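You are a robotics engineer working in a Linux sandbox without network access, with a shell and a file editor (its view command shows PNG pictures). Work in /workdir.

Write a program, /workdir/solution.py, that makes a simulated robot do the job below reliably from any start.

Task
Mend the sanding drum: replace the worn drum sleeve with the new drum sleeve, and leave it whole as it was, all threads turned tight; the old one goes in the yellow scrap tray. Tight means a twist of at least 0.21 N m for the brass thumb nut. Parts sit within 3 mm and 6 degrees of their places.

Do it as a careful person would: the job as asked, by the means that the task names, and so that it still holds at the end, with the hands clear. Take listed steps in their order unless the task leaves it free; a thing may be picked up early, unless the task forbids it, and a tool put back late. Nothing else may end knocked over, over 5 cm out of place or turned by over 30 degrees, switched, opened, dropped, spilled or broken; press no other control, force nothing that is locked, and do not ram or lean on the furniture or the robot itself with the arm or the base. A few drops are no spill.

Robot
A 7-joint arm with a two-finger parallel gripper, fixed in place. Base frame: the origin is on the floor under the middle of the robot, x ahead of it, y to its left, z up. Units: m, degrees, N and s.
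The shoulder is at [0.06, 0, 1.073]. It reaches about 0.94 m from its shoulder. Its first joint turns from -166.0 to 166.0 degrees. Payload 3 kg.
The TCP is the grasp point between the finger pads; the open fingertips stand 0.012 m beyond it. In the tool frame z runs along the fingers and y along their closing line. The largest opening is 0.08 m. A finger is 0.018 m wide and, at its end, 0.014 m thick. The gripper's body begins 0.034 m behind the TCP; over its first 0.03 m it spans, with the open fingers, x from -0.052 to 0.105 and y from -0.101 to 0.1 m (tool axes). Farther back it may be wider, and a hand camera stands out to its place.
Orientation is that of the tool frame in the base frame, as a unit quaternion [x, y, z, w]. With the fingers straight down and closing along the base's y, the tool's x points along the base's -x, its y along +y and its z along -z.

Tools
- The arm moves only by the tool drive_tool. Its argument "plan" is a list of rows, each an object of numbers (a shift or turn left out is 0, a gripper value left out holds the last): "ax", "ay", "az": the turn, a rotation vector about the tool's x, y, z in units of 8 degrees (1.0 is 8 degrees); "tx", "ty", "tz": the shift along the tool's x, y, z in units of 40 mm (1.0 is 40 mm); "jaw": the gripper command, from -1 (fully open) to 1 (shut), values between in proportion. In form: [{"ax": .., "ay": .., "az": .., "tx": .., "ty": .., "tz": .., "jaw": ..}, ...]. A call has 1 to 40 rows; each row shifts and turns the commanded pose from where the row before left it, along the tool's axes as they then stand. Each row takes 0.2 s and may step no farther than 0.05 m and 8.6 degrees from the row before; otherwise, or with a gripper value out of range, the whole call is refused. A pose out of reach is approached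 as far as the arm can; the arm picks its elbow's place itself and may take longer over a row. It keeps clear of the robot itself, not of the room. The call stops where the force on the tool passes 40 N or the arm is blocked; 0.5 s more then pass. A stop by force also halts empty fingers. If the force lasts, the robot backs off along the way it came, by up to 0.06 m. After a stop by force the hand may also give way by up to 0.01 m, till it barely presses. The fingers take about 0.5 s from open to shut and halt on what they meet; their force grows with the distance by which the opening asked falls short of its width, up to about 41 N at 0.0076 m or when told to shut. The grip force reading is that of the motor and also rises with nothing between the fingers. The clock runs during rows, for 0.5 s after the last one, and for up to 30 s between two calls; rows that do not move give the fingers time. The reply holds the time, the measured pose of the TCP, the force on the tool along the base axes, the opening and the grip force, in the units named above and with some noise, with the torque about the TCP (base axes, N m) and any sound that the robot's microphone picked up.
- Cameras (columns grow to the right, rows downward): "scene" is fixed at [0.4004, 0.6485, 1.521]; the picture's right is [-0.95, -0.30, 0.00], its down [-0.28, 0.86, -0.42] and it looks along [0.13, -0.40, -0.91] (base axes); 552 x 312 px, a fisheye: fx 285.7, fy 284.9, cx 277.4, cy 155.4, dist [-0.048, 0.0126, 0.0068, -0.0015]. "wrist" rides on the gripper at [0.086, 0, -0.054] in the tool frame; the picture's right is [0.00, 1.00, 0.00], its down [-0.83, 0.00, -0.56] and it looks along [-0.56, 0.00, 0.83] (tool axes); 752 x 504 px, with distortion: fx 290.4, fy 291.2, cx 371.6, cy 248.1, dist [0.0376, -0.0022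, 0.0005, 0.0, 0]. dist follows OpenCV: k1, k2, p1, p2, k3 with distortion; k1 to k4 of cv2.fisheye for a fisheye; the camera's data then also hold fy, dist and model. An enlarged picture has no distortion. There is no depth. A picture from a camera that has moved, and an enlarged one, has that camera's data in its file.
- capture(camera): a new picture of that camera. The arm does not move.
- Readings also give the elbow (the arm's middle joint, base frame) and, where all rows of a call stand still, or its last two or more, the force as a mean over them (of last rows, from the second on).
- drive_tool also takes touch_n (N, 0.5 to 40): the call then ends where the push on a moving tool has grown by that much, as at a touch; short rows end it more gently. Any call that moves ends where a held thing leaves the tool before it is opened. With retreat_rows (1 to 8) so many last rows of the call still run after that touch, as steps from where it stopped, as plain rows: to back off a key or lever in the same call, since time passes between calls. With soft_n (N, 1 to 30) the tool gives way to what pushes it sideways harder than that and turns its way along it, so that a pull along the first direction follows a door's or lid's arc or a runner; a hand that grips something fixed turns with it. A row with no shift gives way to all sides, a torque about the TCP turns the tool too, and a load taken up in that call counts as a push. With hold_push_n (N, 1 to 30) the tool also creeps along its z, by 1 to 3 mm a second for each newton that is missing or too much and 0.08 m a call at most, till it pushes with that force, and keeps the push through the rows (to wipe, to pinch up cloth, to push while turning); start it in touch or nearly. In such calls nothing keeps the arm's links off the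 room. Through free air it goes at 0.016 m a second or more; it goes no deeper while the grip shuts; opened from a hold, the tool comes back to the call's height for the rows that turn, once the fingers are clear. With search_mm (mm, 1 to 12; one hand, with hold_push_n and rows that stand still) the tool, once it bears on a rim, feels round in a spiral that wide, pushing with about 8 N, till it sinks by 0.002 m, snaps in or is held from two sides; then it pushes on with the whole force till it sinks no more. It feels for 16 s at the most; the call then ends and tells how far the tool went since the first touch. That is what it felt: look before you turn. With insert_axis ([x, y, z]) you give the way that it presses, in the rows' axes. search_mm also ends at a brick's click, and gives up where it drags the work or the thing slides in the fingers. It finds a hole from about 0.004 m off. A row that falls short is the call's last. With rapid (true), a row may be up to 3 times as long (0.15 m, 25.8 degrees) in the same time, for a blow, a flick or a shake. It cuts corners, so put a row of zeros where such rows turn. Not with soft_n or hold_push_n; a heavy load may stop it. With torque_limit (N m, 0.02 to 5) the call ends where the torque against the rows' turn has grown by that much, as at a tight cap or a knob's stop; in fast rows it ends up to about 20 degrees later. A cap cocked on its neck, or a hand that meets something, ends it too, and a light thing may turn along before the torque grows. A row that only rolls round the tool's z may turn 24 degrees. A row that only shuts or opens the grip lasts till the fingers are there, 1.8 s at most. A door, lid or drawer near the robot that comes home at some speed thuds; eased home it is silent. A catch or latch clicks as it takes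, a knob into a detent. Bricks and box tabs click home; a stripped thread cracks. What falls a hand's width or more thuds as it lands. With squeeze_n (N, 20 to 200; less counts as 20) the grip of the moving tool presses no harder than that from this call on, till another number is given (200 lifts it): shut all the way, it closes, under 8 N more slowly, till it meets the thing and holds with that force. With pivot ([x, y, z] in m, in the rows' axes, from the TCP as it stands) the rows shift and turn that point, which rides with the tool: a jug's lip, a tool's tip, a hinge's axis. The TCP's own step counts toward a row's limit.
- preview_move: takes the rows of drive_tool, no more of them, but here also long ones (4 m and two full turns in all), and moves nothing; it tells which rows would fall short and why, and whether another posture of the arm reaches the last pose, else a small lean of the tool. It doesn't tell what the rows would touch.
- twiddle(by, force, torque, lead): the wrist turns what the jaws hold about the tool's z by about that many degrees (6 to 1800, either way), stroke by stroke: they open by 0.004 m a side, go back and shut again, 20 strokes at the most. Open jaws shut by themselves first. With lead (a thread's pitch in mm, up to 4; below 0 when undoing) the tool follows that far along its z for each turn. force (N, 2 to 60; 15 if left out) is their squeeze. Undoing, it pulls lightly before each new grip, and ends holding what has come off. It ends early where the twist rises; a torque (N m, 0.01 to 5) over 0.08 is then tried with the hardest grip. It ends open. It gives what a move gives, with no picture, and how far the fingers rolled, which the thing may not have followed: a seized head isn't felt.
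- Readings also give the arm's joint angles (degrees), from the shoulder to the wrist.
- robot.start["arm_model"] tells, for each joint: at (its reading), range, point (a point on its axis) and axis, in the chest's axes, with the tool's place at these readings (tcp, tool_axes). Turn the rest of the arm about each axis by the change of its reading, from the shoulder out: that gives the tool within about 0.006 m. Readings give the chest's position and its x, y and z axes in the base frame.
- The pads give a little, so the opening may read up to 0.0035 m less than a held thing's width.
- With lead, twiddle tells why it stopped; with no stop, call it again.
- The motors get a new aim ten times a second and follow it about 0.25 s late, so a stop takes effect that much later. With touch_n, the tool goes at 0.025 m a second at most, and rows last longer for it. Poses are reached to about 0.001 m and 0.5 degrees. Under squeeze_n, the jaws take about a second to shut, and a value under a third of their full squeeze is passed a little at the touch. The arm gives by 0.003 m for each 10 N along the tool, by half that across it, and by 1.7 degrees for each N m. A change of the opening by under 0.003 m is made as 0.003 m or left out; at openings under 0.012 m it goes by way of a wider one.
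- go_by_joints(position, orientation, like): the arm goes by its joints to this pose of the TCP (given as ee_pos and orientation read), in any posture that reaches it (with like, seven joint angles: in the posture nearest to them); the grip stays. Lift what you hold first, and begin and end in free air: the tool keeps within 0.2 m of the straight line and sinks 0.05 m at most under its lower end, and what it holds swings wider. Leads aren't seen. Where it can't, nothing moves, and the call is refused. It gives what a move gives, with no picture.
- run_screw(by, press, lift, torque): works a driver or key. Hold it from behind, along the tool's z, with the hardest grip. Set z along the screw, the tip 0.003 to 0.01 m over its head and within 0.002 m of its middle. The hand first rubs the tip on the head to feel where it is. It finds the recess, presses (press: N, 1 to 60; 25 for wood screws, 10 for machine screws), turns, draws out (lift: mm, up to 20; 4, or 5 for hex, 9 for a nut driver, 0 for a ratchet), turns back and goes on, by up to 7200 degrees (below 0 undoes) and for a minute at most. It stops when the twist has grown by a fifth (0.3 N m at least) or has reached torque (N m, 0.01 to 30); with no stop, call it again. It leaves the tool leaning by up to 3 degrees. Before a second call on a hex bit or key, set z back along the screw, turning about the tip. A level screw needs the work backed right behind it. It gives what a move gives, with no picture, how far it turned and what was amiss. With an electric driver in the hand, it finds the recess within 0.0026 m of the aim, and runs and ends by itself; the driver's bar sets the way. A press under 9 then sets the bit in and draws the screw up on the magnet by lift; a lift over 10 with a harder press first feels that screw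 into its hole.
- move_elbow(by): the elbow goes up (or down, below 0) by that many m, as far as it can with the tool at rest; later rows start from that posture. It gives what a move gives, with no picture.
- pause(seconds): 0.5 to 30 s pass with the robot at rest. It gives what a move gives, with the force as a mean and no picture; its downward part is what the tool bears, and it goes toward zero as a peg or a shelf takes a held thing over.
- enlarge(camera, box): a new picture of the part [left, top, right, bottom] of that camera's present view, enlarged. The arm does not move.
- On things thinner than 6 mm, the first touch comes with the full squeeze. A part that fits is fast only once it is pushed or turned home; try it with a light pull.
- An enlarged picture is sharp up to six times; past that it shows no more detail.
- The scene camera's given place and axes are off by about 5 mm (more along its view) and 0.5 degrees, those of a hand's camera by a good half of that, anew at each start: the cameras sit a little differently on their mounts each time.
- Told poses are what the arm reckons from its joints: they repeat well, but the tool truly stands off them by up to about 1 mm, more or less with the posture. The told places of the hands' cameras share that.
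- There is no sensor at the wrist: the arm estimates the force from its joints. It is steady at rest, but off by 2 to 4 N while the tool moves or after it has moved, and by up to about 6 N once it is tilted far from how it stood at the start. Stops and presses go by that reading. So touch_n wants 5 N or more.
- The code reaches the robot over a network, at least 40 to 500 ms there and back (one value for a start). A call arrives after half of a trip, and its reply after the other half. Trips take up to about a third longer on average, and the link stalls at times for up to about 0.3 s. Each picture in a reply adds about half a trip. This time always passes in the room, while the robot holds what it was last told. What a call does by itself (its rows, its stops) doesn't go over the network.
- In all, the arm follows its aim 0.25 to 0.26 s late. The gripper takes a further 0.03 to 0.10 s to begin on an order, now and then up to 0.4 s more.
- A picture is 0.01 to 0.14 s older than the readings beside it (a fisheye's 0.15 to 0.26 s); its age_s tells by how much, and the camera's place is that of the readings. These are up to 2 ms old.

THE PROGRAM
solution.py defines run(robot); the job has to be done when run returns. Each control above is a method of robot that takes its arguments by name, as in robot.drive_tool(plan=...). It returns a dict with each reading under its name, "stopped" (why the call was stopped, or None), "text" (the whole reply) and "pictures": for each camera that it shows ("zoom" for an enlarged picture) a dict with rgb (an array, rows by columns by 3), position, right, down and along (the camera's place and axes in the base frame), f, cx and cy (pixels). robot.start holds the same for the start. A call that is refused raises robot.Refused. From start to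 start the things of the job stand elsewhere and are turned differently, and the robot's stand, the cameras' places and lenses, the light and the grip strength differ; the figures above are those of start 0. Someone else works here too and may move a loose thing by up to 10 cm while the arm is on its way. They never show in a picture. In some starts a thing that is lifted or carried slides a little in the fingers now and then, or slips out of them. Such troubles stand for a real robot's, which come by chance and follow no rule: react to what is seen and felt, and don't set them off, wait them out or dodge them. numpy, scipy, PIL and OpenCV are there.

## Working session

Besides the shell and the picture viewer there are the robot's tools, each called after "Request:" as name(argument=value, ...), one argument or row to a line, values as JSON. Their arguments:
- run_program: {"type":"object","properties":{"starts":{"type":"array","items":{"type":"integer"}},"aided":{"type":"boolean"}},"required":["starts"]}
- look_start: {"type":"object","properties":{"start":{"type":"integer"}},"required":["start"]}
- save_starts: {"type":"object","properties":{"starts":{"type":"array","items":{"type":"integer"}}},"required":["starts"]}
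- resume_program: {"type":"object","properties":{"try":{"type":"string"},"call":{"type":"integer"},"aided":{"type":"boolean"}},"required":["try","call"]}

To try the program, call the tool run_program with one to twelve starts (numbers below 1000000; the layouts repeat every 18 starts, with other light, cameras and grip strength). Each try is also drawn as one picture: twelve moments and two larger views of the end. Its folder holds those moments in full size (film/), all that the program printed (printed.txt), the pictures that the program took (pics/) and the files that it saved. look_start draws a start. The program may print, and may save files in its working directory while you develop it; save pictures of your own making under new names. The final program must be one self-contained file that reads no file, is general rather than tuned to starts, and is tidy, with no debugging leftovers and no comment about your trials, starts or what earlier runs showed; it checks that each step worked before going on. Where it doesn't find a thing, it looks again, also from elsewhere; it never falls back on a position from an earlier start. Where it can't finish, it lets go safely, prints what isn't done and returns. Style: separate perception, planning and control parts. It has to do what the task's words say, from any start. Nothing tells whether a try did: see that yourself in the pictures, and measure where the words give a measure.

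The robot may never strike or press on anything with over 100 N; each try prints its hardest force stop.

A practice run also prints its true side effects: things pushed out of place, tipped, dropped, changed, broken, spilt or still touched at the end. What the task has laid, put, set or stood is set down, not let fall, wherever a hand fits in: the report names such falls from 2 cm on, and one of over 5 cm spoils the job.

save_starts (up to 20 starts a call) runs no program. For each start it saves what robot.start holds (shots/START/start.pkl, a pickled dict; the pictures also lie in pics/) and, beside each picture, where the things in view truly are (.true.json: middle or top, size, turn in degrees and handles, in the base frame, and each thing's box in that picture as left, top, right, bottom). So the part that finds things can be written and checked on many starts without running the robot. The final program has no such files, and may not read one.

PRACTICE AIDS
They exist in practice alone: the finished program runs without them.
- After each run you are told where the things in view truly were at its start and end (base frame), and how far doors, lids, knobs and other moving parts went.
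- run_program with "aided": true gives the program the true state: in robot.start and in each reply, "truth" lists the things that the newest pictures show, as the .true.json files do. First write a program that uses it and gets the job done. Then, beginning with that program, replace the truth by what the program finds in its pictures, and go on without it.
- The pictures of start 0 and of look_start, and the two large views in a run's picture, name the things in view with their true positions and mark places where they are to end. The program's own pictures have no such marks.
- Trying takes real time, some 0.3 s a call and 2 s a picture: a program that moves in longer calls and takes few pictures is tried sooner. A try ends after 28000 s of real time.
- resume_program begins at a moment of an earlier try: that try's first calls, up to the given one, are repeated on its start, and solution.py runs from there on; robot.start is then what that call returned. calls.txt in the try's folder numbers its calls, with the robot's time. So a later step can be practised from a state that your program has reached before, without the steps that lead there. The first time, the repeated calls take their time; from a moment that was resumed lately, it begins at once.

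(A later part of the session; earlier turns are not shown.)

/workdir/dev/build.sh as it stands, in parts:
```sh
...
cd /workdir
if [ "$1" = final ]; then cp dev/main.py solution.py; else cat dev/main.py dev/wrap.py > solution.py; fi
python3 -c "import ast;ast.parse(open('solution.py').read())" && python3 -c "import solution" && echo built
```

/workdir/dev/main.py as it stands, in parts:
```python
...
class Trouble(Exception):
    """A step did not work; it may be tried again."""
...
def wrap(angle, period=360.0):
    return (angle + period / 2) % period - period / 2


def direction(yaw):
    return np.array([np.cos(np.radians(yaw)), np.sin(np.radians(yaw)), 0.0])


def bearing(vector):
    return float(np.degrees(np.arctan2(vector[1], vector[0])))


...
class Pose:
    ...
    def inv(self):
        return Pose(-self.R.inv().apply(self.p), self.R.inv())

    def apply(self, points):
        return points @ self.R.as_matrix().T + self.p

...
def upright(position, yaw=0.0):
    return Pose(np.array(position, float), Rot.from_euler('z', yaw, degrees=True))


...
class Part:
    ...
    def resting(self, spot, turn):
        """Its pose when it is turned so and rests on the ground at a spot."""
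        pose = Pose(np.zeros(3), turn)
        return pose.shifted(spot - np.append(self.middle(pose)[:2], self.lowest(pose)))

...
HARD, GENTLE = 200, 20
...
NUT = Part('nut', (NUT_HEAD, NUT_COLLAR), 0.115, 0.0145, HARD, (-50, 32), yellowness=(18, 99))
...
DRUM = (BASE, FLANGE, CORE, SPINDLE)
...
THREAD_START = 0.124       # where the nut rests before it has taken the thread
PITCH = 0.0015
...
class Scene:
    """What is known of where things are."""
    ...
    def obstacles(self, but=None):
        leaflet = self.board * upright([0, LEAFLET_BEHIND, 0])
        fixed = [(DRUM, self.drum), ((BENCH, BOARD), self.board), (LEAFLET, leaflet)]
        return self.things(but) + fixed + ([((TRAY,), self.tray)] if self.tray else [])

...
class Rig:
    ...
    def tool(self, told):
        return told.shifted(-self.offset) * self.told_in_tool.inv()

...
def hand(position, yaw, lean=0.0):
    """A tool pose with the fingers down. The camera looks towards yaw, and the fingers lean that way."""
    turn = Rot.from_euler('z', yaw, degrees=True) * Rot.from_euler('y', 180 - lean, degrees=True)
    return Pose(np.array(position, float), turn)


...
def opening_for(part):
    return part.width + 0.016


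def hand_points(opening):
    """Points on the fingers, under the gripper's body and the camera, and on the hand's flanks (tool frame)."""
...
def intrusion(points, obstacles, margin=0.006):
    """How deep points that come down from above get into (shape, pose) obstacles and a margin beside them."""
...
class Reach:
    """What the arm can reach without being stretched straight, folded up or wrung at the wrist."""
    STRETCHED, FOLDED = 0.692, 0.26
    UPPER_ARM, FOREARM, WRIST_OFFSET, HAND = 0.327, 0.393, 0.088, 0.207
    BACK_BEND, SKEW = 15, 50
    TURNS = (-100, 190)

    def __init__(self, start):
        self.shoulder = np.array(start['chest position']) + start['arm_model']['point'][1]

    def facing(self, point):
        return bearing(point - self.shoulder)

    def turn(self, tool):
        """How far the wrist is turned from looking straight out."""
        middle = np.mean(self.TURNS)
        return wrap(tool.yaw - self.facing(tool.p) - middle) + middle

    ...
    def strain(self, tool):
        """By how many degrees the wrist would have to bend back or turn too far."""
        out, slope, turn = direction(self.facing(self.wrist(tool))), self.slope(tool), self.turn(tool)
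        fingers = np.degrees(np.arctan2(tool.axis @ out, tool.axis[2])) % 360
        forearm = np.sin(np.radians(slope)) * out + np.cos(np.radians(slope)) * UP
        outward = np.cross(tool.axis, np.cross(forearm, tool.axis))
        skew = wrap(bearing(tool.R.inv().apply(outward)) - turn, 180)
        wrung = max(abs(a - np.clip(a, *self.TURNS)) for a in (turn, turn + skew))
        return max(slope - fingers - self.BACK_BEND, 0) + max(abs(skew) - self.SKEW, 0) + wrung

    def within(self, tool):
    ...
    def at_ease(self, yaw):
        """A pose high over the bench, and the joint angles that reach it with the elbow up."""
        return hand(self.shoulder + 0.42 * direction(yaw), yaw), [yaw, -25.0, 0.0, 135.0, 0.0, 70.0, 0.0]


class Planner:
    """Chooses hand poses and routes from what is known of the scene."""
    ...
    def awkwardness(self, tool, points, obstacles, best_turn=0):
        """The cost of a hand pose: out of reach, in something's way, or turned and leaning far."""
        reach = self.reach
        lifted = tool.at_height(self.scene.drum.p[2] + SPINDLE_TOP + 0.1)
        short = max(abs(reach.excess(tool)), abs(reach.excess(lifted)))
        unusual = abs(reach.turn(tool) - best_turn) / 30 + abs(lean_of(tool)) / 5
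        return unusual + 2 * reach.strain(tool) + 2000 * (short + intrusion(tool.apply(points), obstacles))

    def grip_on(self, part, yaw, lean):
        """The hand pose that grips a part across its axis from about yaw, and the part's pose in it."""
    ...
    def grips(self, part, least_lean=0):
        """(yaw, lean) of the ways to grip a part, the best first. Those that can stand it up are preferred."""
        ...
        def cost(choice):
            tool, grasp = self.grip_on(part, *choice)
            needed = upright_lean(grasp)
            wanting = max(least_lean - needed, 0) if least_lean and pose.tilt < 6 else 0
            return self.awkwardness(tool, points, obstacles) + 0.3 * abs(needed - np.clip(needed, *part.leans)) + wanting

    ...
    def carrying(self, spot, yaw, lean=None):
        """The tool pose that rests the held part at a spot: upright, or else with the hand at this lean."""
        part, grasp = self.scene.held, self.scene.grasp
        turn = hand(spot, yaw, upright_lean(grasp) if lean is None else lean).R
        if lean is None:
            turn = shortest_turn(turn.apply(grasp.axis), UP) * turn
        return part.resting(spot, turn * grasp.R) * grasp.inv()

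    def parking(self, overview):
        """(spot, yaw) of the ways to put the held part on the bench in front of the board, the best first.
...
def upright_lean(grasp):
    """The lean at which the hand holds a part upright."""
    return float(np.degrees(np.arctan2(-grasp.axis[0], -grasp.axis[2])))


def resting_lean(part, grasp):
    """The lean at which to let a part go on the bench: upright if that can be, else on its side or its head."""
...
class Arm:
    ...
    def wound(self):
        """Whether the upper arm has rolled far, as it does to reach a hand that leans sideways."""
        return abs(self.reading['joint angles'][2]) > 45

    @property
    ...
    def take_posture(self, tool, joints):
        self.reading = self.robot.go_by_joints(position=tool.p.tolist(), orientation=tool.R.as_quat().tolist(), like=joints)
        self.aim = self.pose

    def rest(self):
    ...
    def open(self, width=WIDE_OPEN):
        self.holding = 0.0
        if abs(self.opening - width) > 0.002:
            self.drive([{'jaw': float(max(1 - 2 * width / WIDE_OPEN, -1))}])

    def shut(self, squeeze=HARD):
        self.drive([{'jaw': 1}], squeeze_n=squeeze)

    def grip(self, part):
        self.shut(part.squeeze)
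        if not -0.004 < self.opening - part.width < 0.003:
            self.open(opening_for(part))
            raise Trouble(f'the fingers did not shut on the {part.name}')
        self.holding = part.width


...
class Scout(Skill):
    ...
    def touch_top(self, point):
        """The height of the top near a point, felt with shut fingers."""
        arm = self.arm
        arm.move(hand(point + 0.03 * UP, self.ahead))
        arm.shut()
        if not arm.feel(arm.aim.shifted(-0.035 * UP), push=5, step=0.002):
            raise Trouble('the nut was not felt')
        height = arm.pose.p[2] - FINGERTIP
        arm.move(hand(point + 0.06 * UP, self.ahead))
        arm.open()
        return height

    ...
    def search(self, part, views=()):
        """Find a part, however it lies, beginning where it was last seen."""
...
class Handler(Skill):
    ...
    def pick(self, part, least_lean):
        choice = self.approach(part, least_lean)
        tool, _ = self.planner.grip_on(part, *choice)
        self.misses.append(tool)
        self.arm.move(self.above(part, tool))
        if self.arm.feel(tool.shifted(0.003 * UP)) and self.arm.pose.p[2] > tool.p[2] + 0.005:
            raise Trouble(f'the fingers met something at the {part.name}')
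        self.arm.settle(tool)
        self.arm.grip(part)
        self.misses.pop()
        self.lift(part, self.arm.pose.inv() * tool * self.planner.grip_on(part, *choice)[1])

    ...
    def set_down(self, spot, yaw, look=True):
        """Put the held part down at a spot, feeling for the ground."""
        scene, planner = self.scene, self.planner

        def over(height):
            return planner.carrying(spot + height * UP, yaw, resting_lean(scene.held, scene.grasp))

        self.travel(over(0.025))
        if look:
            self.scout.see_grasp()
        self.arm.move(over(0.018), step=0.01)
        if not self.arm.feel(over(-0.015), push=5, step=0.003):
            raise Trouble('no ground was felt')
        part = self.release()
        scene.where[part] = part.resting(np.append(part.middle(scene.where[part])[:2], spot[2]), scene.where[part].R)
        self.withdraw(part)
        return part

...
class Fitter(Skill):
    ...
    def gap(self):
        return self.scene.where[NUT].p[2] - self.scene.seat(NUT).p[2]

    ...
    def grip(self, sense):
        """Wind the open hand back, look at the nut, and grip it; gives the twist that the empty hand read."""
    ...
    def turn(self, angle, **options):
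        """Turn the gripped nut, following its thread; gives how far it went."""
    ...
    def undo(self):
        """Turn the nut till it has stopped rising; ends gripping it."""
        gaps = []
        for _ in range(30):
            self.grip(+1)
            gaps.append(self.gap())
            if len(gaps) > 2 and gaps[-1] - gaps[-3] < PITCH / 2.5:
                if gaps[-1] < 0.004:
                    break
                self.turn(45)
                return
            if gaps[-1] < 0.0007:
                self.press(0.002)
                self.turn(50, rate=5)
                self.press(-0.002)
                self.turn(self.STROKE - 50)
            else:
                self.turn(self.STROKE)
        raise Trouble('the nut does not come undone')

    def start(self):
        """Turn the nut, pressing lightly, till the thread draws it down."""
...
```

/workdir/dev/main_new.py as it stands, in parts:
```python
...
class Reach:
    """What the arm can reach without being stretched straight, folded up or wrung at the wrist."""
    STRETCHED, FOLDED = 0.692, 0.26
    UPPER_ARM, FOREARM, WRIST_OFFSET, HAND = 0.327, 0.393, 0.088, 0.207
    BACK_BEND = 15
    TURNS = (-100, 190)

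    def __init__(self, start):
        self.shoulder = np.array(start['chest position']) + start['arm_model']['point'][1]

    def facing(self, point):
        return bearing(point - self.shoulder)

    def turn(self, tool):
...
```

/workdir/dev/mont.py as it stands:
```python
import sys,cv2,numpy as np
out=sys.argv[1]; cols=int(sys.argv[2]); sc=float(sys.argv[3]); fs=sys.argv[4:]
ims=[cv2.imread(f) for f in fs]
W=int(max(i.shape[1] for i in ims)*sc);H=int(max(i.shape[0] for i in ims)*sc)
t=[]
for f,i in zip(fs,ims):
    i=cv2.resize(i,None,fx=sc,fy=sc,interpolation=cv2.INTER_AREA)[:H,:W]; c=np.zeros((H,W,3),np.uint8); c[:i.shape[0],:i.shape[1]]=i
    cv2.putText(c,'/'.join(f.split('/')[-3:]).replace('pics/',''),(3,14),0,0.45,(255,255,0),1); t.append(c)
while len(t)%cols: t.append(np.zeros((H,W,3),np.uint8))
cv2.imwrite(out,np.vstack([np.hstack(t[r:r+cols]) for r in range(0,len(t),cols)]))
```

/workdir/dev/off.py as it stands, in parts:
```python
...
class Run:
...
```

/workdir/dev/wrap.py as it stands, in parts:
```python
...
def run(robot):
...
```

```bash
cd /workdir && sed -n 655,684p runs/029_start5/log.txt | grep -v "enlarge\|None q" | cut -c1-220; python3 - <<'E'
import re,glob
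for f in sorted(glob.glob('runs/02[3-9]*/log.txt')):
    g=[];on=False;z0=None
    for l in open(f):
        m=re.search(r'point \[\S+ \S+ (\S+)\]',l)
        if m: z0=float(m[1])-0.016
        if '> undo' in l: on=True
        if on and '> lift' in l: break
        if on and 'see nut 0.003' in l: nxt=True; continue
        m=re.search(r'fit NUT \[\S+ \S+ (\S+)\]',l)
        if on and m and 'nxt' in dir() and nxt: g.append(round((float(m[1])-z0)*1000,1)); nxt=False
    print(f[5:16],*g)
E
```

```text
[ 309   473.4]     fit NUT [0.2365 0.4672 0.7558] yaw -199.9 tilt 90.2 q 0.98 err_mm [-0.0 -0.1 0.8] true yaw 70.0 tilt 90 (0.2s)
[ 309   473.4] < see = True
[ 310   474.7]   drive n=1   -> [0.2292 0.4707 0.8063] yaw -19.8 lean 0.0 F[-1.4 -0.6 0.0] Tz 0.20 w 0.0475 g 0 j3 -1 j7 89  
[ 311   477.3]   drive n=10 {'touch_n': 6}  -> [0.2292 0.4705 0.7594] yaw -19.8 lean 0.0 F[0.6 0.3 0.0] Tz 0.01 w 0.0475 g 0 j3 -1 j7 89  
[ 312   478.1]   drive n=1   -> [0.2295 0.4705 0.7563] yaw -19.8 lean 0.0 F[-0.5 0.1 0.3] Tz 0.14 w 0.0475 g 0 j3 -1 j7 89  
[ 313   478.9]   drive n=1   -> [0.2295 0.4705 0.7564] yaw -19.8 lean 0.0 F[-0.5 -0.1 0.3] Tz 0.14 w 0.0475 g 0 j3 -1 j7 89  
[ 314   479.8]   drive n=1   -> [0.2295 0.4705 0.7564] yaw -19.8 lean 0.0 F[-0.5 -0.1 0.4] Tz 0.15 w 0.0475 g 0 j3 -1 j7 89  
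[ 315   480.8]   drive n=1 {'squeeze_n': 200} jaw=1.00 -> [0.2287 0.4695 0.7560] yaw -19.8 lean 0.0 F[-0.6 -1.0 -0.3] Tz 0.12 w 0.0304 g 40 j3 -1 j7 89  
[ 315   480.8] > lift nut 
[ 316   482.0]   drive n=3 {'touch_n': 8}  -> [0.2289 0.4698 0.7675] yaw -19.8 lean 0.0 F[-2.5 -0.9 -3.3] Tz -0.28 w 0.0304 g 40 j3 -1 j7 89  
[ 316   482.0] > park 
[ 317   482.0]   preview every row is in reach
[ 317   482.0] > set_down  160.2 1
[ 318   490.4]   drive n=37   -> [0.2292 0.4701 0.7818] yaw -200.0 lean -0.2 F[-0.7 -0.2 -1.2] Tz 0.11 w 0.0304 g 40 j3 4 j7 -85  
[ 319   490.4]     fit NUT [0.2215 0.4724 0.7811] yaw -20.3 tilt 89.9 q 0.96 err_mm [-0.0 -0.3 0.1] true yaw -109.0 tilt 90 (0.4s)
[ 320   491.7]   drive n=1   -> [0.2279 0.4703 0.7743] yaw -199.5 lean -0.2 F[0.3 -0.1 -2.4] Tz 0.12 w 0.0304 g 40 j3 4 j7 -85  
[ 321   494.0]   drive n=12 {'touch_n': 5}  -> [0.2278 0.4703 0.7561] yaw -199.5 lean -0.2 F[0.0 -0.7 0.8] Tz 0.01 w 0.0304 g 40 j3 4 j7 -85 STOP row 9: the force on the tool passed its limit at  
[ 322   495.1]   drive n=5 {'touch_n': 5}  -> [0.2277 0.4702 0.7561] yaw -199.5 lean -0.2 F[0.2 -0.4 -0.1] Tz -0.03 w 0.0304 g 40 j3 4 j7 -85 STOP row 2: the force on the tool changed by as much a 
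[ 323   496.1]   drive n=1  jaw=-0.20 -> [0.2277 0.4702 0.7561] yaw -199.5 lean -0.2 F[0.2 -0.2 -0.8] Tz -0.03 w 0.0475 g 0 j3 4 j7 -85  
[ 324   497.5]   drive n=4   -> [0.2278 0.4700 0.8062] yaw -199.6 lean -0.2 F[-0.2 0.9 -3.9] Tz -0.14 w 0.0475 g 0 j3 6 j7 -86  
[ 324   497.5] > see nut
[ 325   497.5] < see = False
[ 325   497.5] > pick nut 0
[ 325   497.5] > approach nut 0
[ 325   497.5] > search nut
[ 326   502.6]   drive n=17   -> [0.1950 0.3967 0.9967] yaw 70.9 lean 0.0 F[-0.1 0.2 -3.2] Tz -0.02 w 0.0475 g 0 j3 12 j7 -3  
023_start11 0.3 0.6 1.6 2.4 3.3 4.1 4.7 5.5 5.9 6.9 7.6 8.3 9.2 9.2 9.0
023_start13 0.3 1.0 1.3 2.4 3.1 4.0 4.8 5.4 6.0 7.0 7.5 8.7 9.3 9.2
023_start14 0.2 1.1 1.8 2.6 3.4 4.0 4.8 5.6 6.3 7.0 7.7 8.5 9.4 9.2 9.1
023_start16 0.3 1.0 1.8 2.4 3.0 4.0 4.6 5.3 6.3 7.0 7.7 8.2 9.4 9.2 9.7
023_start2/ -0.3 0.8 1.3 2.4 3.0 3.9 4.1 4.8 6.0 6.7 7.5 8.4 9.1 9.0
023_start8/ 0.0 1.0 1.3 2.2 2.8 3.5 4.4 5.3 5.8 6.7 7.5 8.2 9.0 9.2 9.1
025_start29 0.3 0.7 1.7 2.5 3.0 4.1 4.8 5.6 6.3 7.2 7.8 8.3 9.1 9.1 9.3
026_start11 0.2 0.9 1.8 2.3 3.1 3.9 4.7 5.4 6.3 6.8 7.3 8.5 9.4 9.2 9.1
026_start14 0.3 0.9 1.7 2.3 3.4 3.9 4.9 5.4 6.6 7.0 7.8 8.5 8.7 9.3 9.2
026_start2/ -0.3 0.8 1.8 2.4 3.1 3.7 4.6 5.4 6.1 6.9 7.5 8.4 9.1 9.1 9.1
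026_start8/ 0.0 1.0 1.6 2.3 3.0 3.7 4.5 5.4 6.3 6.8 7.6 8.4 8.8 9.1 9.0
027_start11 0.4 1.0 1.6 2.6 3.1 3.9 4.8 5.4 6.1 6.8 7.6 8.6 9.0 9.2
027_start13 0.1 0.9 1.6 2.4 3.2 4.0 4.5 5.3 6.2 7.0 7.9 8.4 9.2 9.4 9.2
027_start14 0.3 0.9 1.9 2.5 3.1 3.7 4.5 5.2 6.4 7.4 7.5 8.7 9.3 9.1
027_start2/ -0.3 0.9 1.5 2.1 2.9 3.7 4.5 5.2 5.9 6.6 7.3 8.0 9.0 9.0 8.9
027_start7/ -0.4 0.7 1.5 2.2 2.8 3.7 4.5 5.2 6.1 6.7 7.4 8.3 8.9 8.9
027_start8/ -0.2 0.8 1.3 2.1 3.0 3.8 4.7 5.4 5.8 7.0 7.6 8.6 9.0 9.1
028_start14
029_start13 0.2 1.5 2.4 2.9 3.7 4.5 5.2 6.2 6.7 7.6 8.2 9.0 9.1 9.3
029_start14 0.3 0.8 1.6 2.6 3.4 4.0 4.7 5.5 6.1 7.0 7.6 8.7 9.1 9.5 9.4
029_start16 0.1 0.8 1.7 2.5 3.1 3.8 4.6 5.4 6.2 7.1 7.7 8.3 9.2 9.1 9.0
029_start3/ 0.2 1.1 2.3 2.9 3.6 4.3 5.1 6.3 6.5 7.6 8.3 8.5 8.9 9.0
029_start5/ 0.2 0.9 2.4 1.8 2.8 3.0 4.0 4.5 5.3 6.0 7.3 7.6 8.1 8.9 9.1 9.3
029_start9/ 0.0 0.4 1.2 1.9 2.8 3.4 4.3 5.4 5.4 6.6 7.2 8.0 8.5 8.8 8.6
```

```bash
cd /workdir && grep -n "DROP\|> fit_on\|> fit_nut\|< seated\|> release\|> lower_on\|> start\|< confirm = True" runs/029_start9/log.txt | cut -c1-120; cat runs/029_start9/*.txt | grep -i "dropped" | head
```

```text
56:[  27    43.7] < confirm = True
232:[ 119   177.1] DROP nut at row 3 of 15
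266:[ 127   189.1] < confirm = True
369:[ 185   272.8] DROP worn sleeve at row 9 of 12
403:[ 194   287.6] < confirm = True
404:[ 194   287.6] > fit_on new sleeve
424:[ 205   304.9] > lower_on 0.031 53.76
446:[ 218   327.6] < seated = True
447:[ 218   327.6] > fit_on washer
466:[ 228   345.7] > lower_on 0.106 53.77
468:[ 228   345.7] DROP washer at row 16 of 18
476:[ 230   351.1] > fit_on washer
502:[ 236   360.0] < confirm = True
523:[ 248   380.2] > lower_on 0.106 53.77
525:[ 248   380.2] DROP washer at row 15 of 17
533:[ 250   385.3] > fit_on washer
1024:[ 340   670.5] < confirm = True
1086:[ 376   726.8] > lower_on 0.106 53.82
1109:[ 390   744.9] < seated = True
1110:[ 390   744.9] > fit_nut 
1131:[ 402   764.3] > lower_on 0.124 53.75
1133:[ 402   764.3] DROP nut at row 7 of 16
1141:[ 404   767.9] > fit_nut 
1167:[ 410   776.6] < confirm = True
1188:[ 422   795.7] > lower_on 0.124 53.75
1205:[ 433   809.6] > start 
1405:[ 547   954.9] < seated = True
```

```bash
cd /workdir && sed -n 533,1090p runs/029_start9/log.txt | grep "capture\|confirm\|> pick\|> park\|> set_down\|< see =\|STOP" | cut -c1-150 | head -70; sed -n 1015,1025p runs/029_start9/log.txt | cut -c1-200; MOST=9 N=22 PART=washer timeout 500 python3 dev/t_det.py '029_start9'
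```

```text
[ 252   387.2]   capture pic#52 
[ 252   387.2] > confirm washer 
[ 256   403.9] < confirm = False
[ 256   403.9] > confirm washer 
[ 260   412.5] < confirm = False
[ 260   412.5] > confirm washer 
[ 264   422.2] < confirm = False
[ 264   422.2] > confirm washer 
[ 268   431.8] < confirm = False
[ 268   431.8] > confirm washer 
[ 272   440.8] < confirm = False
[ 272   440.8] > confirm washer 
[ 276   450.0] < confirm = False
[ 276   450.0] > confirm washer 
[ 280   476.7] < confirm = False
[ 280   476.7] > confirm washer 
[ 284   486.9] < confirm = False
[ 284   486.9] > confirm washer 
[ 288   497.1] < confirm = False
[ 288   497.1] > confirm washer 
[ 292   506.0] < confirm = False
[ 294   511.8]   capture pic#73 
[ 294   511.8] > confirm washer 
[ 298   520.1] < confirm = False
[ 298   520.1] > confirm washer 
[ 302   553.0] < confirm = False
[ 302   553.0] > confirm washer 
[ 306   564.3] < confirm = False
[ 306   564.3] > confirm washer 
[ 310   577.8] < confirm = False
[ 310   577.8] > confirm washer 
[ 314   588.0] < confirm = False
[ 314   588.0] > confirm washer 
[ 318   602.8] < confirm = False
[ 318   602.8] > confirm washer 
[ 322   612.3] < confirm = False
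[ 322   612.3] > confirm washer 
[ 326   621.3] < confirm = False
[ 326   621.3] > confirm washer 
[ 330   636.9] < confirm = False
[ 332   645.3]   capture pic#92 
[ 332   645.3] > confirm washer 
[ 336   661.8] < confirm = False
[ 336   661.8] > confirm washer 
[ 340   670.5] < confirm = True
[ 340   670.5] > pick washer 0
[ 345   680.0] < see = True
[ 352   690.1] > park 
[ 353   690.1] > set_down  70.45 1
[ 357   700.7]   drive n=12 {'touch_n': 5}  -> [0.2435 0.5149 0.7544] yaw 70.3 lean -50.2 F[-0.4 -1.0 -0.4] Tz 0.12 w 0.0540 g 37 j3 20 j7 9 STOP row 
[ 358   701.8]   drive n=5 {'touch_n': 5}  -> [0.2435 0.5149 0.7544] yaw 70.3 lean -50.2 F[-0.2 -0.8 -0.1] Tz 0.15 w 0.0540 g 37 j3 20 j7 9 STOP row 2
[ 361   704.4] < see = True
[ 361   704.4] > pick washer 0
[ 365   714.3] < see = True
[ 369   718.0] < see = True
[ 336   661.8]     fit WASHER [0.6606 0.7382 0.7691] yaw 6.0 tilt 119.8 q 0.79 err_mm [178.8 450.4 0.8] true yaw -93.0 tilt 90 (0.7s)
[ 336   661.8] < confirm = False
[ 336   661.8] > confirm washer 
[ 337   667.2]   drive n=14   -> [0.4829 0.2911 0.9374] yaw -0.5 lean 0.0 F[-1.7 -1.0 -2.4] Tz 0.03 w 0.0746 g 0 j3 4 j7 36  
[ 338   667.2]   enlarge pic#95 [266, 107, 481, 251]
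[ 339   670.5]   drive n=12   -> [0.4831 0.2914 0.9377] yaw 69.5 lean -0.1 F[0.1 0.7 -1.7] Tz 0.04 w 0.0746 g 0 j3 8 j7 -34  
[ 340   670.5]   enlarge pic#96 [263, 100, 478, 244]
[ 340   670.5]     fit WASHER [0.4799 0.2903 0.7661] yaw -3.3 tilt 90.1 q 0.98 err_mm [-0.6 0.0 0.1] true yaw -93.0 tilt 90 (0.2s)
[ 340   670.5]     fit WASHER [0.4802 0.2907 0.7663] yaw -3.3 tilt 90.0 q 0.94 err_mm [-0.3 0.5 0.3] true yaw -93.0 tilt 90 (0.2s)
[ 340   670.5] < confirm = True
[ 340   670.5] > take washer
029_start9 48 washer tilt 180 shown True 1s *0.81/4
029_start9 52 washer tilt 90 shown False 30s 1.25/124 0.93/91 0.91/91 0.87/92 1.25/57 0.94/47 0.86/44 0.75/73 0.70/57 0.66/56
029_start9 73 washer tilt 90 shown False 30s 0.85/16 0.77/119 0.90/57 0.82/62 0.80/58 0.80/58 0.76/61 0.70/62
029_start9 92 washer tilt 90 shown True 11s 1.12/120 *0.96/89
```

```bash
cd /workdir && awk '/DROP nut at row 9/{c=1} c' runs/029_start5/log.txt | grep "DROP\|capture\|< confirm\|> pick\|> park\|> set_down\|< see =\|squeeze_n\|passed its\|> start" | cut -c1-170 | head -90
```

```text
[ 268   388.7] DROP nut at row 9 of 16
[ 272   394.2]   capture pic#55 
[ 276   400.9] < confirm = False
[ 280   412.5] < confirm = False
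[ 284   430.0] < confirm = True
[ 284   430.0] > pick nut 0
[ 289   440.0] < see = True
[ 295   447.3]   drive n=1 {'squeeze_n': 200} jaw=1.00 -> [0.2422 0.4771 0.7562] yaw -257.6 lean -19.9 F[-1.6 -0.5 -2.2] Tz -0.01 w 0.0306 g 40 j3 2 j7 -18  
[ 296   448.5] > park 
[ 297   448.5] > set_down  160.2 1
[ 305   461.0] < see = True
[ 305   461.0] > pick nut 0
[ 309   473.4] < see = True
[ 315   480.8]   drive n=1 {'squeeze_n': 200} jaw=1.00 -> [0.2287 0.4695 0.7560] yaw -19.8 lean 0.0 F[-0.6 -1.0 -0.3] Tz 0.12 w 0.0304 g 40 j3 -1 j7 89  
[ 316   482.0] > park 
[ 317   482.0] > set_down  160.2 1
[ 321   494.0]   drive n=12 {'touch_n': 5}  -> [0.2278 0.4703 0.7561] yaw -199.5 lean -0.2 F[0.0 -0.7 0.8] Tz 0.01 w 0.0304 g 40 j3 4 j7 -85 STOP row 9: the force on the 
[ 325   497.5] < see = False
[ 325   497.5] > pick nut 0
[ 327   502.6]   capture pic#68 
[ 331   511.2] < confirm = False
[ 335   527.4] < confirm = False
[ 339   554.8] < confirm = False
[ 343   564.4] < confirm = False
[ 345   571.3]   capture pic#77 
[ 349   590.2] < confirm = False
[ 353   602.8] < confirm = False
[ 357   615.7] < confirm = False
[ 361   628.1] < confirm = False
[ 365   640.7] < confirm = False
[ 367   651.5]   capture pic#88 
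[ 371   658.9] < confirm = False
[ 375   687.2] < confirm = False
[ 379   698.7] < confirm = False
[ 381   709.3]   capture pic#95 
[ 387   731.7] < confirm = False
[ 391   742.4] < confirm = False
[ 395   768.1] < confirm = False
[ 399   778.4] < confirm = False
[ 403   788.9] < confirm = False
[ 407   799.4] < confirm = False
[ 411   812.1] < confirm = False
[ 415   822.0] < confirm = False
[ 419   834.4] < confirm = True
[ 423   841.8] < see = True
[ 428   848.6]   drive n=1 {'squeeze_n': 200} jaw=1.00 -> [0.4581 0.6059 0.7747] yaw -156.6 lean -4.9 F[-0.8 -1.3 -1.2] Tz 0.08 w 0.0306 g 40 j3 29 j7 -125  
[ 429   849.8] > park 
[ 430   849.8] > set_down  71.77 1
[ 438   863.9] < see = True
[ 438   863.9] > pick nut 0
[ 442   874.0] < see = False
[ 444   876.8]   capture pic#118 
[ 448   884.0] < confirm = True
[ 452   893.4] < see = True
[ 456   899.0]   drive n=1 {'squeeze_n': 200} jaw=1.00 -> [0.2502 0.3678 0.7554] yaw 62.7 lean -0.3 F[0.1 0.9 -0.6] Tz 0.14 w 0.0319 g 40 j3 8 j7 17  
[ 457   900.3] DROP nut at row 17 of 19
[ 461   907.4]   capture pic#122 
[ 465   914.0] < confirm = True
[ 465   914.0] > pick nut 0
[ 470   925.1] < see = True
[ 476   932.0]   drive n=1 {'squeeze_n': 200} jaw=1.00 -> [0.3355 0.5468 0.7917] yaw 63.4 lean 35.0 F[0.6 -0.7 1.2] Tz 0.21 w 0.0302 g 39 j3 -10 j7 17  
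[ 477   933.2] > park 
[ 478   933.2] > set_down  134.9 1
[ 486   946.8] < see = True
[ 486   946.8] > pick nut 0
[ 490   956.2] < see = True
[ 494   961.9]   drive n=1 {'squeeze_n': 200} jaw=1.00 -> [0.1858 0.4711 0.7549] yaw -225.4 lean 14.9 F[0.4 2.0 1.3] Tz 0.03 w 0.0306 g 40 j3 26 j7 -76  
[ 495   963.1] > park 
[ 496   963.1] > set_down  134.9 1
[ 504   975.8] < see = True
[ 504   975.8] > pick nut 0
[ 508   986.5] < see = True
[ 514   993.8]   drive n=1 {'squeeze_n': 200} jaw=1.00 -> [0.1816 0.4735 0.7549] yaw 75.9 lean -0.2 F[-0.3 0.2 -1.6] Tz -0.01 w 0.0322 g 40 j3 19 j7 22  
[ 528  1010.1] > start 
[ 530  1011.9] < see = True
[ 533  1014.9]   drive n=1 {'squeeze_n': 200} jaw=1.00 -> [0.3570 0.5984 0.8980] yaw -171.1 lean 0.2 F[-0.4 -0.7 -1.3] Tz -0.02 w 0.0324 g 40 j3 46 j7 -105  
[ 538  1022.2] < see = True
[ 540  1024.4]   drive n=1 {'squeeze_n': 200} jaw=1.00 -> [0.3574 0.5981 0.8976] yaw -171.5 lean -0.0 F[-0.2 0.9 -2.1] Tz 0.02 w 0.0324 g 40 j3 46 j7 -104  
[ 545  1032.1] < see = True
[ 546  1033.5]   drive n=1 {'squeeze_n': 200} jaw=1.00 -> [0.3572 0.5982 0.8961] yaw -171.1 lean 0.3 F[-3.0 4.3 -2.4] Tz 0.01 w 0.0322 g 40 j3 44 j7 -105  
[ 548  1034.3] < see = True
[ 550  1037.0]   drive n=1 {'squeeze_n': 200} jaw=1.00 -> [0.3562 0.5978 0.8968] yaw -171.1 lean 0.3 F[-2.5 2.3 -0.9] Tz -0.08 w 0.0322 g 41 j3 45 j7 -105  
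[ 554  1043.1] < see = True
[ 555  1044.9]   drive n=1 {'squeeze_n': 200} jaw=1.00 -> [0.3562 0.5980 0.8964] yaw -171.3 lean -0.0 F[0.9 0.3 -1.3] Tz 0.02 w 0.0322 g 40 j3 44 j7 -105  
[ 559  1051.0] < see = True
[ 563  1054.8]   drive n=1 {'squeeze_n': 200} jaw=1.00 -> [0.3569 0.5977 0.8948] yaw -171.6 lean 0.1 F[0.7 1.9 -1.7] Tz -0.03 w 0.0322 g 40 j3 43 j7 -105  
[ 567  1060.7] < see = True
[ 568  1062.0]   drive n=1 {'squeeze_n': 200} jaw=1.00 -> [0.3566 0.5976 0.8947] yaw -171.6 lean -0.1 F[-1.4 3.2 -2.7] Tz -0.03 w 0.0322 g 41 j3 42 j7 -105  
[ 572  1068.3] < see = True
[ 573  1069.7]   drive n=1 {'squeeze_n': 200} jaw=1.00 -> [0.3572 0.5976 0.8935] yaw -171.5 lean -0.4 F[-1.3 -0.1 -0.8] Tz -0.01 w 0.0322 g 40 j3 42 j7 -105  
```

```bash
cd /workdir && python3 - <<'E'
import sys; sys.path.insert(0,'dev')
from off import *
r=Run('runs/029_start5')
print(r.files[65:69])
last=None
for x in r.fits:
    t=x['truth'].get('brass thumb nut')
    if t and x['pic']>60 and (t['centre'],t['tilt'])!=last: last=(t['centre'],t['tilt']); print(x['pic'],last)
    if x['pic']>120: break
import subprocess; subprocess.run(['python3','dev/mont.py','work/m.png','2','1']+r.files[65:69])
E
```

```text
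['runs/029_start5/pics/353_zoom.png', 'runs/029_start5/pics/364_zoom.png', 'runs/029_start5/pics/370_zoom.png', 'runs/029_start5/pics/372_wrist.png']
61 ([0.243, 0.477, 0.755], 90)
63 ([0.229, 0.469, 0.781], 90)
64 ([0.229, 0.47, 0.755], 90)
66 ([0.229, 0.47, 0.781], 90)
67 ([0.225, 0.462, 0.805], 90)
68 ([0.187, 0.399, 0.996], 90)
70 ([0.454, 0.605, 0.77], 38)
115 ([0.208, 0.449, 0.773], 1)
116 ([0.208, 0.449, 0.748], 0)
117 ([0.251, 0.368, 0.748], 0)
```

View /workdir/work/m.png

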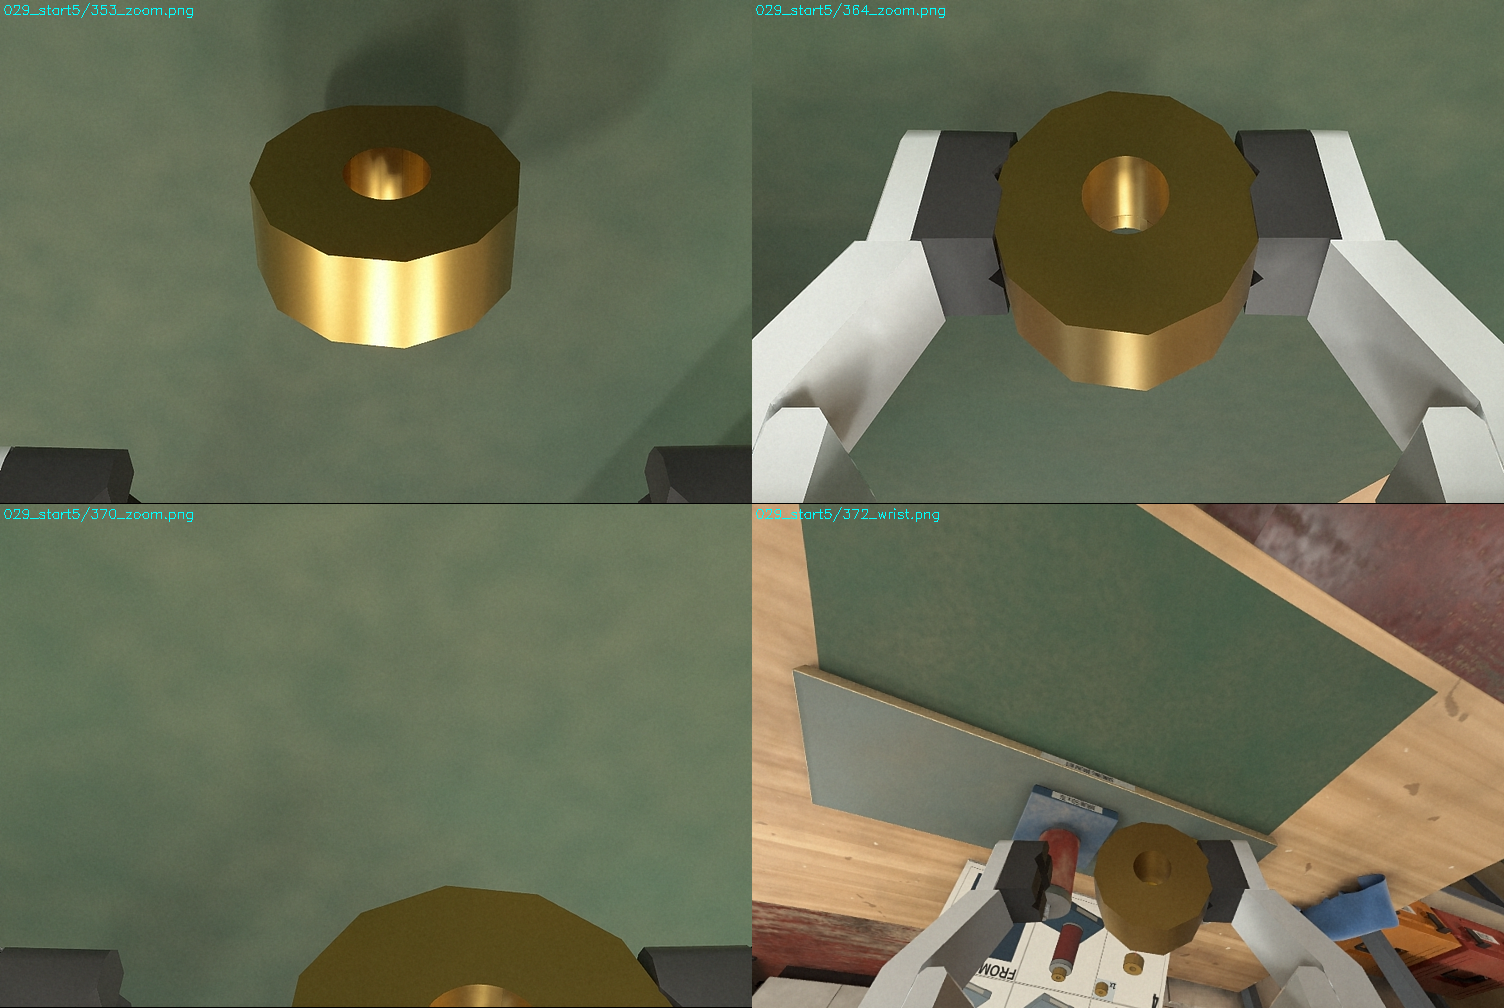

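```bash
cd /workdir && python3 - <<'E'
s=open('dev/main.py').read()
def rep(a,b):
    global s
    assert s.count(a)==1,(a,s.count(a))
    s=s.replace(a,b)
rep('''        skew = wrap(bearing(tool.R.inv().apply(outward)) - turn, 180)
        wrung = max(abs(a - np.clip(a, *self.TURNS)) for a in (turn, turn + skew))
        return max(slope - fingers - self.BACK_BEND, 0) + max(abs(skew) - self.SKEW, 0) + wrung
''','''        skew = wrap(bearing(-tool.R.inv().apply(outward)) - turn)
        wrung = max(abs(a - np.clip(a, *self.TURNS)) for a in (turn, turn + skew * (abs(skew) < 150)))
        return max(slope - fingers - self.BACK_BEND, 0) + wrung
''')
rep("    BACK_BEND, SKEW = 15, 50\n","    BACK_BEND = 15\n")
rep('''        """A pose high over the bench, and the joint angles that reach it with the elbow up."""
        return hand(self.shoulder + 0.42 * direction(yaw), yaw), [yaw, -25.0, 0.0, 135.0, 0.0, 70.0, 0.0]
''','''        """A high pose at which the upper arm stands upright, free to roll, and its plain joint angles."""
        return hand(self.shoulder + 0.548 * direction(yaw), yaw), [yaw, 0.0, 0.0, 118.0, 0.0, 62.0, 0.0]
''')
rep("[2]) > 45\n","[2]) > 70\n")
rep('''        self.reading = self.robot.go_by_joints(position=tool.p.tolist(), orientation=tool.R.as_quat().tolist(), like=joints)
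        self.aim = self.pose
''','''        with suppress(self.robot.Refused):
            self.reading = self.robot.go_by_joints(position=tool.p.tolist(), orientation=tool.R.as_quat().tolist(), like=joints)
        self.aim = self.pose
''')
rep("2000 * (short + intrusion","5000 * (short + intrusion")
rep("0.3 * abs(needed - np.clip(needed, *part.leans)) + wanting","0.3 * abs(needed - resting_lean(part, grasp)) + wanting")
rep('''    def grip(self, part):
        self.shut(part.squeeze)
''','''    def grip(self, part, gently=False):
        self.shut(GENTLE if gently else part.squeeze)
''')
rep('''        self.arm.grip(part)
        self.misses.pop()''','''        self.arm.grip(part, gently=self.scene.where[part].tilt > 6)
        self.misses.pop()''')
rep("push=5, step=0.003):\n            raise Trouble('no ground","push=5, step=0.002):\n            raise Trouble('no ground")
rep('''        """Turn the nut till it has stopped rising; ends gripping it."""
        gaps = []
        for _ in range(30):
            self.grip(+1)
            gaps.append(self.gap())
            if len(gaps) > 2 and gaps[-1] - gaps[-3] < PITCH / 2.5:
                if gaps[-1] < 0.004:
                    break
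                self.turn(45)
                return
            if gaps[-1] < 0.0007:
''','''        """Turn the nut till it has risen to the thread's start and rises no more; ends gripping it."""
        gaps = []
        for _ in range(30):
            self.grip(+1)
            gaps.append(self.gap())
            if len(gaps) > 2 and min(gaps[-3:]) > THREAD_START - NUT.seat - 0.0008 and gaps[-1] - gaps[-3] < PITCH / 2:
                self.turn(45)
                return
            if len(gaps) > 5 and gaps[-1] - gaps[-6] < PITCH / 2:
                break
            if gaps[-1] < 0.0007:
''')
open('dev/main.py','w').write(s)
E
cat > dev/t_grip.py <<'E'
from off import *
from multiprocessing import Pool
st=pickle.load(open('shots/0/start.pkl','rb'))
M.clutter=lambda *a,**k:0
LAY=[([0.675,0.07],0),([0.463,0.491],45),([0.357,0.598],45),([0.499,0.597],45)]
def job(a):
    seed,name,tilt=a; rng=np.random.default_rng(seed); part={'n':M.NUT,'w':M.WASHER,'s':M.NEW}[name]
    xy,ah=LAY[seed%4]; sc=M.Scene(); sc.drum=M.upright([*xy,0.757]); sc.board=M.upright([*xy,0.74],ah-90)
    sc.tray=sc.board*M.upright([-0.215,0,0.017],90)
    pl=M.Planner(sc,st)
    spot=sc.board.apply(np.array([rng.uniform(-.2,.2),rng.uniform(-.3,-.15),0]))
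    sc.where[part]=part.resting(spot,Rot.from_euler('yz',[tilt,rng.uniform(0,360)],degrees=True))
    out=[]
    for k in range(6):
        yaw,lean=pl.grips(part)[0]; tool,grasp=pl.grip_on(part,yaw,lean)
        out.append(f'grip t{pl.reach.turn(tool):.0f} l{lean} s{pl.reach.strain(tool):.0f} i{1000*M.intrusion(tool.apply(M.hand_points(M.opening_for(part))),sc.obstacles(part)):.0f}')
        if (tool*grasp).tilt<6 and -15<M.upright_lean(grasp)<35: break
        sc.held,sc.grasp=part,grasp; del sc.where[part]
        spot,yaw=pl.parking(None)[0]; l=M.resting_lean(part,grasp); t=pl.carrying(spot,yaw,l); p=t*grasp
        tl=90*round(p.tilt/90); out.append(f'park t{pl.reach.turn(t):.0f} l{l:.0f} s{pl.reach.strain(t):.0f} ->{tl}')
        sc.where[part]=part.resting(spot,Rot.from_euler('yz',[tl,M.bearing(p.axis)],degrees=True)); sc.held=None
    return f'{name} {tilt} lay{seed%4} n={k}: '+' | '.join(out)
if __name__=='__main__':
    for r in Pool(2).imap(job,[(s,n,t) for n,t in (('n',90),('n',180),('w',90),('s',90)) for s in range(12)]): print(r)
E
time python3 dev/t_grip.py
```

```text
n 90 lay0 n=1: grip t12 l-50 s0 i0 | park t60 l32 s0 ->0 | grip t0 l0 s0 i0
n 90 lay1 n=2: grip t-0 l0 s0 i0 | park t90 l-0 s0 ->90 | grip t90 l-35 s0 i0 | park t60 l32 s0 ->0 | grip t0 l0 s0 i0
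n 90 lay2 n=1: grip t29 l30 s0 i0 | park t60 l-50 s0 ->0 | grip t0 l0 s0 i0
n 90 lay3 n=1: grip t33 l30 s0 i0 | park t90 l-50 s0 ->0 | grip t0 l0 s0 i0
n 90 lay0 n=1: grip t7 l-50 s0 i0 | park t60 l32 s0 ->0 | grip t0 l0 s0 i0
n 90 lay1 n=1: grip t-32 l15 s1 i0 | park t90 l-50 s0 ->0 | grip t0 l0 s0 i0
n 90 lay2 n=1: grip t61 l-50 s0 i0 | park t30 l32 s0 ->0 | grip t0 l0 s0 i0
n 90 lay3 n=1: grip t48 l30 s0 i0 | park t90 l-50 s0 ->0 | grip t0 l0 s0 i0
n 90 lay0 n=1: grip t98 l-35 s0 i1 | park t60 l32 s0 ->0 | grip t0 l0 s0 i0
n 90 lay1 n=2: grip t5 l0 s0 i0 | park t90 l0 s0 ->90 | grip t90 l25 s0 i0 | park t90 l-50 s0 ->0 | grip t0 l0 s0 i0
n 90 lay2 n=1: grip t68 l15 s0 i0 | park t60 l-50 s0 ->0 | grip t0 l0 s0 i0
n 90 lay3 n=1: grip t-36 l20 s0 i0 | park t90 l-50 s0 ->0 | grip t0 l0 s0 i0
n 180 lay0 n=2: grip t90 l30 s0 i0 | park t89 l-50 s0 ->90 | grip t90 l25 s0 i0 | park t90 l-50 s0 ->0 | grip t0 l0 s0 i0
n 180 lay1 n=2: grip t30 l30 s0 i0 | park t89 l-50 s0 ->90 | grip t90 l25 s0 i0 | park t90 l-50 s0 ->0 | grip t0 l0 s0 i0
n 180 lay2 n=2: grip t30 l30 s0 i0 | park t89 l-50 s0 ->90 | grip t90 l15 s0 i0 | park t60 l-50 s0 ->0 | grip t0 l0 s0 i0
n 180 lay3 n=2: grip t0 l30 s0 i0 | park t89 l-50 s0 ->90 | grip t90 l25 s0 i0 | park t90 l-50 s0 ->0 | grip t0 l0 s0 i0
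n 180 lay0 n=2: grip t60 l30 s0 i0 | park t89 l-50 s0 ->90 | grip t90 l25 s0 i0 | park t90 l-50 s0 ->0 | grip t0 l0 s0 i0
n 180 lay1 n=2: grip t45 l30 s0 i0 | park t89 l-50 s0 ->90 | grip t90 l25 s0 i0 | park t90 l-50 s0 ->0 | grip t0 l0 s0 i0
n 180 lay2 n=2: grip t45 l30 s0 i0 | park t89 l-50 s0 ->90 | grip t90 l15 s0 i0 | park t60 l-50 s0 ->0 | grip t0 l0 s0 i0
n 180 lay3 n=2: grip t0 l30 s0 i0 | park t89 l-50 s0 ->90 | grip t90 l25 s0 i0 | park t90 l-50 s0 ->0 | grip t0 l0 s0 i0
n 180 lay0 n=2: grip t30 l30 s0 i0 | park t89 l-50 s0 ->90 | grip t90 l25 s0 i0 | park t90 l-50 s0 ->0 | grip t0 l0 s0 i0
n 180 lay1 n=2: grip t75 l30 s0 i0 | park t89 l-50 s0 ->90 | grip t90 l25 s0 i0 | park t90 l-50 s0 ->0 | grip t0 l0 s0 i0
n 180 lay2 n=2: grip t75 l30 s0 i0 | park t89 l-50 s0 ->90 | grip t90 l15 s0 i0 | park t60 l-50 s0 ->0 | grip t0 l0 s0 i0
n 180 lay3 n=2: grip t0 l30 s0 i0 | park t89 l-50 s0 ->90 | grip t90 l25 s0 i0 | park t90 l-50 s0 ->0 | grip t0 l0 s0 i0
w 90 lay0 n=1: grip t12 l-55 s0 i0 | park t60 l32 s0 ->0 | grip t0 l0 s0 i0
w 90 lay1 n=1: grip t-0 l25 s0 i0 | park t90 l-50 s0 ->0 | grip t0 l0 s0 i0
w 90 lay2 n=1: grip t29 l30 s0 i0 | park t60 l-50 s0 ->0 | grip t0 l0 s0 i0
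w 90 lay3 n=1: grip t33 l35 s0 i0 | park t90 l-50 s0 ->0 | grip t0 l0 s0 i0
w 90 lay0 n=1: grip t7 l15 s0 i0 | park t90 l-50 s0 ->0 | grip t0 l0 s0 i0
w 90 lay1 n=1: grip t-32 l15 s0 i0 | park t90 l-50 s0 ->0 | grip t0 l0 s0 i0
w 90 lay2 n=1: grip t61 l35 s0 i0 | park t60 l-50 s0 ->0 | grip t0 l0 s0 i0
w 90 lay3 n=1: grip t48 l35 s0 i0 | park t90 l-50 s0 ->0 | grip t0 l0 s0 i0
w 90 lay0 n=1: grip t98 l-45 s0 i1 | park t60 l32 s0 ->0 | grip t0 l0 s0 i0
w 90 lay1 n=1: grip t5 l10 s0 i0 | park t90 l-50 s0 ->0 | grip t0 l0 s0 i0
w 90 lay2 n=1: grip t68 l15 s0 i0 | park t60 l-50 s0 ->0 | grip t0 l0 s0 i0
w 90 lay3 n=1: grip t-36 l20 s0 i0 | park t90 l-50 s0 ->0 | grip t0 l0 s0 i0
s 90 lay0 n=1: grip t11 l-40 s0 i0 | park t60 l50 s0 ->0 | grip t0 l0 s0 i0
s 90 lay1 n=2: grip t-0 l0 s0 i0 | park t86 l-0 s0 ->90 | grip t-86 l-40 s0 i0 | park t60 l50 s0 ->0 | grip t0 l0 s0 i0
s 90 lay2 n=1: grip t27 l-40 s0 i0 | park t60 l50 s0 ->0 | grip t0 l0 s0 i0
s 90 lay3 n=1: grip t31 l-40 s0 i0 | park t60 l50 s0 ->0 | grip t0 l0 s0 i0
s 90 lay0 n=1: grip t6 l-40 s0 i0 | park t60 l50 s0 ->0 | grip t0 l0 s0 i0
s 90 lay1 n=1: grip t-30 l-40 s0 i0 | park t60 l50 s0 ->0 | grip t0 l0 s0 i0
s 90 lay2 n=1: grip t57 l-40 s0 i0 | park t60 l50 s0 ->0 | grip t0 l0 s0 i0
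s 90 lay3 n=1: grip t51 l35 s0 i0 | park t0 l-50 s0 ->0 | grip t0 l0 s0 i0
s 90 lay0 n=1: grip t94 l-40 s0 i0 | park t60 l50 s0 ->0 | grip t0 l0 s0 i0
s 90 lay1 n=1: grip t5 l-40 s0 i0 | park t60 l50 s0 ->0 | grip t0 l0 s0 i0
s 90 lay2 n=1: grip t64 l-40 s0 i0 | park t60 l50 s0 ->0 | grip t0 l0 s0 i0
s 90 lay3 n=1: grip t-34 l-40 s0 i0 | park t60 l50 s0 ->0 | grip t0 l0 s0 i0
real	0m25.307s
user	0m48.508s
sys	0m0.145s
```

```bash
cd /workdir && python3 - <<'E'
import re,glob
for f in sorted(glob.glob('runs/02[4-9]*/log.txt')):
    t=open(f).read().split('> ease_home')
    if len(t)<2: continue
    seg=t[-1].split('< ease_home')[0]
    idle=t[-1].split('\n')[0]
    tz=[(float(m[2]),float(m[1]),float(m[3])) for m in re.finditer(r'yaw (\S+) lean.*?Tz (\S+) w (\S+)',seg)]
    dy=[float(m[1]) for m in re.finditer(r'fit DRUM \[.*?\] yaw (\S+)',seg)]
    print(f[5:16],'n',len(t)-1,'idle',idle,'Tz',*[f'{a:.2f}'+('o' if w>0.04 else '') for a,y,w in tz[-10:]],'| drum',*dy[:1],*dy[-2:], 'SND' if re.search(r"\['.*crack",open(f).read()) else '')
E
```

```text
025_start29 n 2 idle  -0.11 Tz -0.34 0.76 0.69 -0.06o | drum 44.8 44.8 
027_start11 n 1 idle  0.16 Tz 0.24 0.21 0.25 0.18 0.31 0.09 0.42 0.73 0.82 0.23o | drum 44.2 44.6 44.6 
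027_start2/ n 2 idle  0.09 Tz -0.02 0.06 0.57 0.68 0.75 0.07o | drum 44.6 44.6 44.8 
027_start7/ n 1 idle  -0.03 Tz 0.14 0.24 0.03 0.06 0.15 -0.06 0.37 0.67 0.90 0.20o | drum 44.5 44.6 45.0 
027_start8/ n 1 idle  0.15 Tz 0.10 0.10 0.20 0.18 0.08 0.24 0.34 0.66 0.75 0.25o | drum -180.0 -180.0 -180.2 
029_start14 n 1 idle  -0.06 Tz 0.08 0.05 -0.09 0.08 -0.13 0.06 -0.06 0.65 0.84 0.04o | drum 44.5 45.2 45.5 
029_start16 n 2 idle  0.03 Tz 0.07 0.36 0.32 0.21 0.05 -0.13 0.70 0.66 0.64 0.07o | drum 44.7 44.9 44.9 
029_start3/ n 2 idle  -0.02 Tz -0.46 0.78 0.88 0.10o | drum 44.3 44.3 
029_start5/ n 2 idle  -0.15 Tz -0.01 0.14 0.18 0.23 0.04 -0.14 0.36 0.59 0.58 -0.04o | drum 44.8 45.7 44.6 
029_start9/ n 1 idle  0.23 Tz -0.01 0.04 0.15 0.33 0.21 -0.10 0.56 0.91 0.96 0.20o | drum 44.4 44.7 44.8 
```

```bash
cd /workdir && sed -i 's/^_SEED = .*/_SEED = 1/' dev/drop.py && cat dev/main.py dev/wrap.py dev/drop.py > solution.py; python3 -c "import solution"
```

```text
(no output)
```

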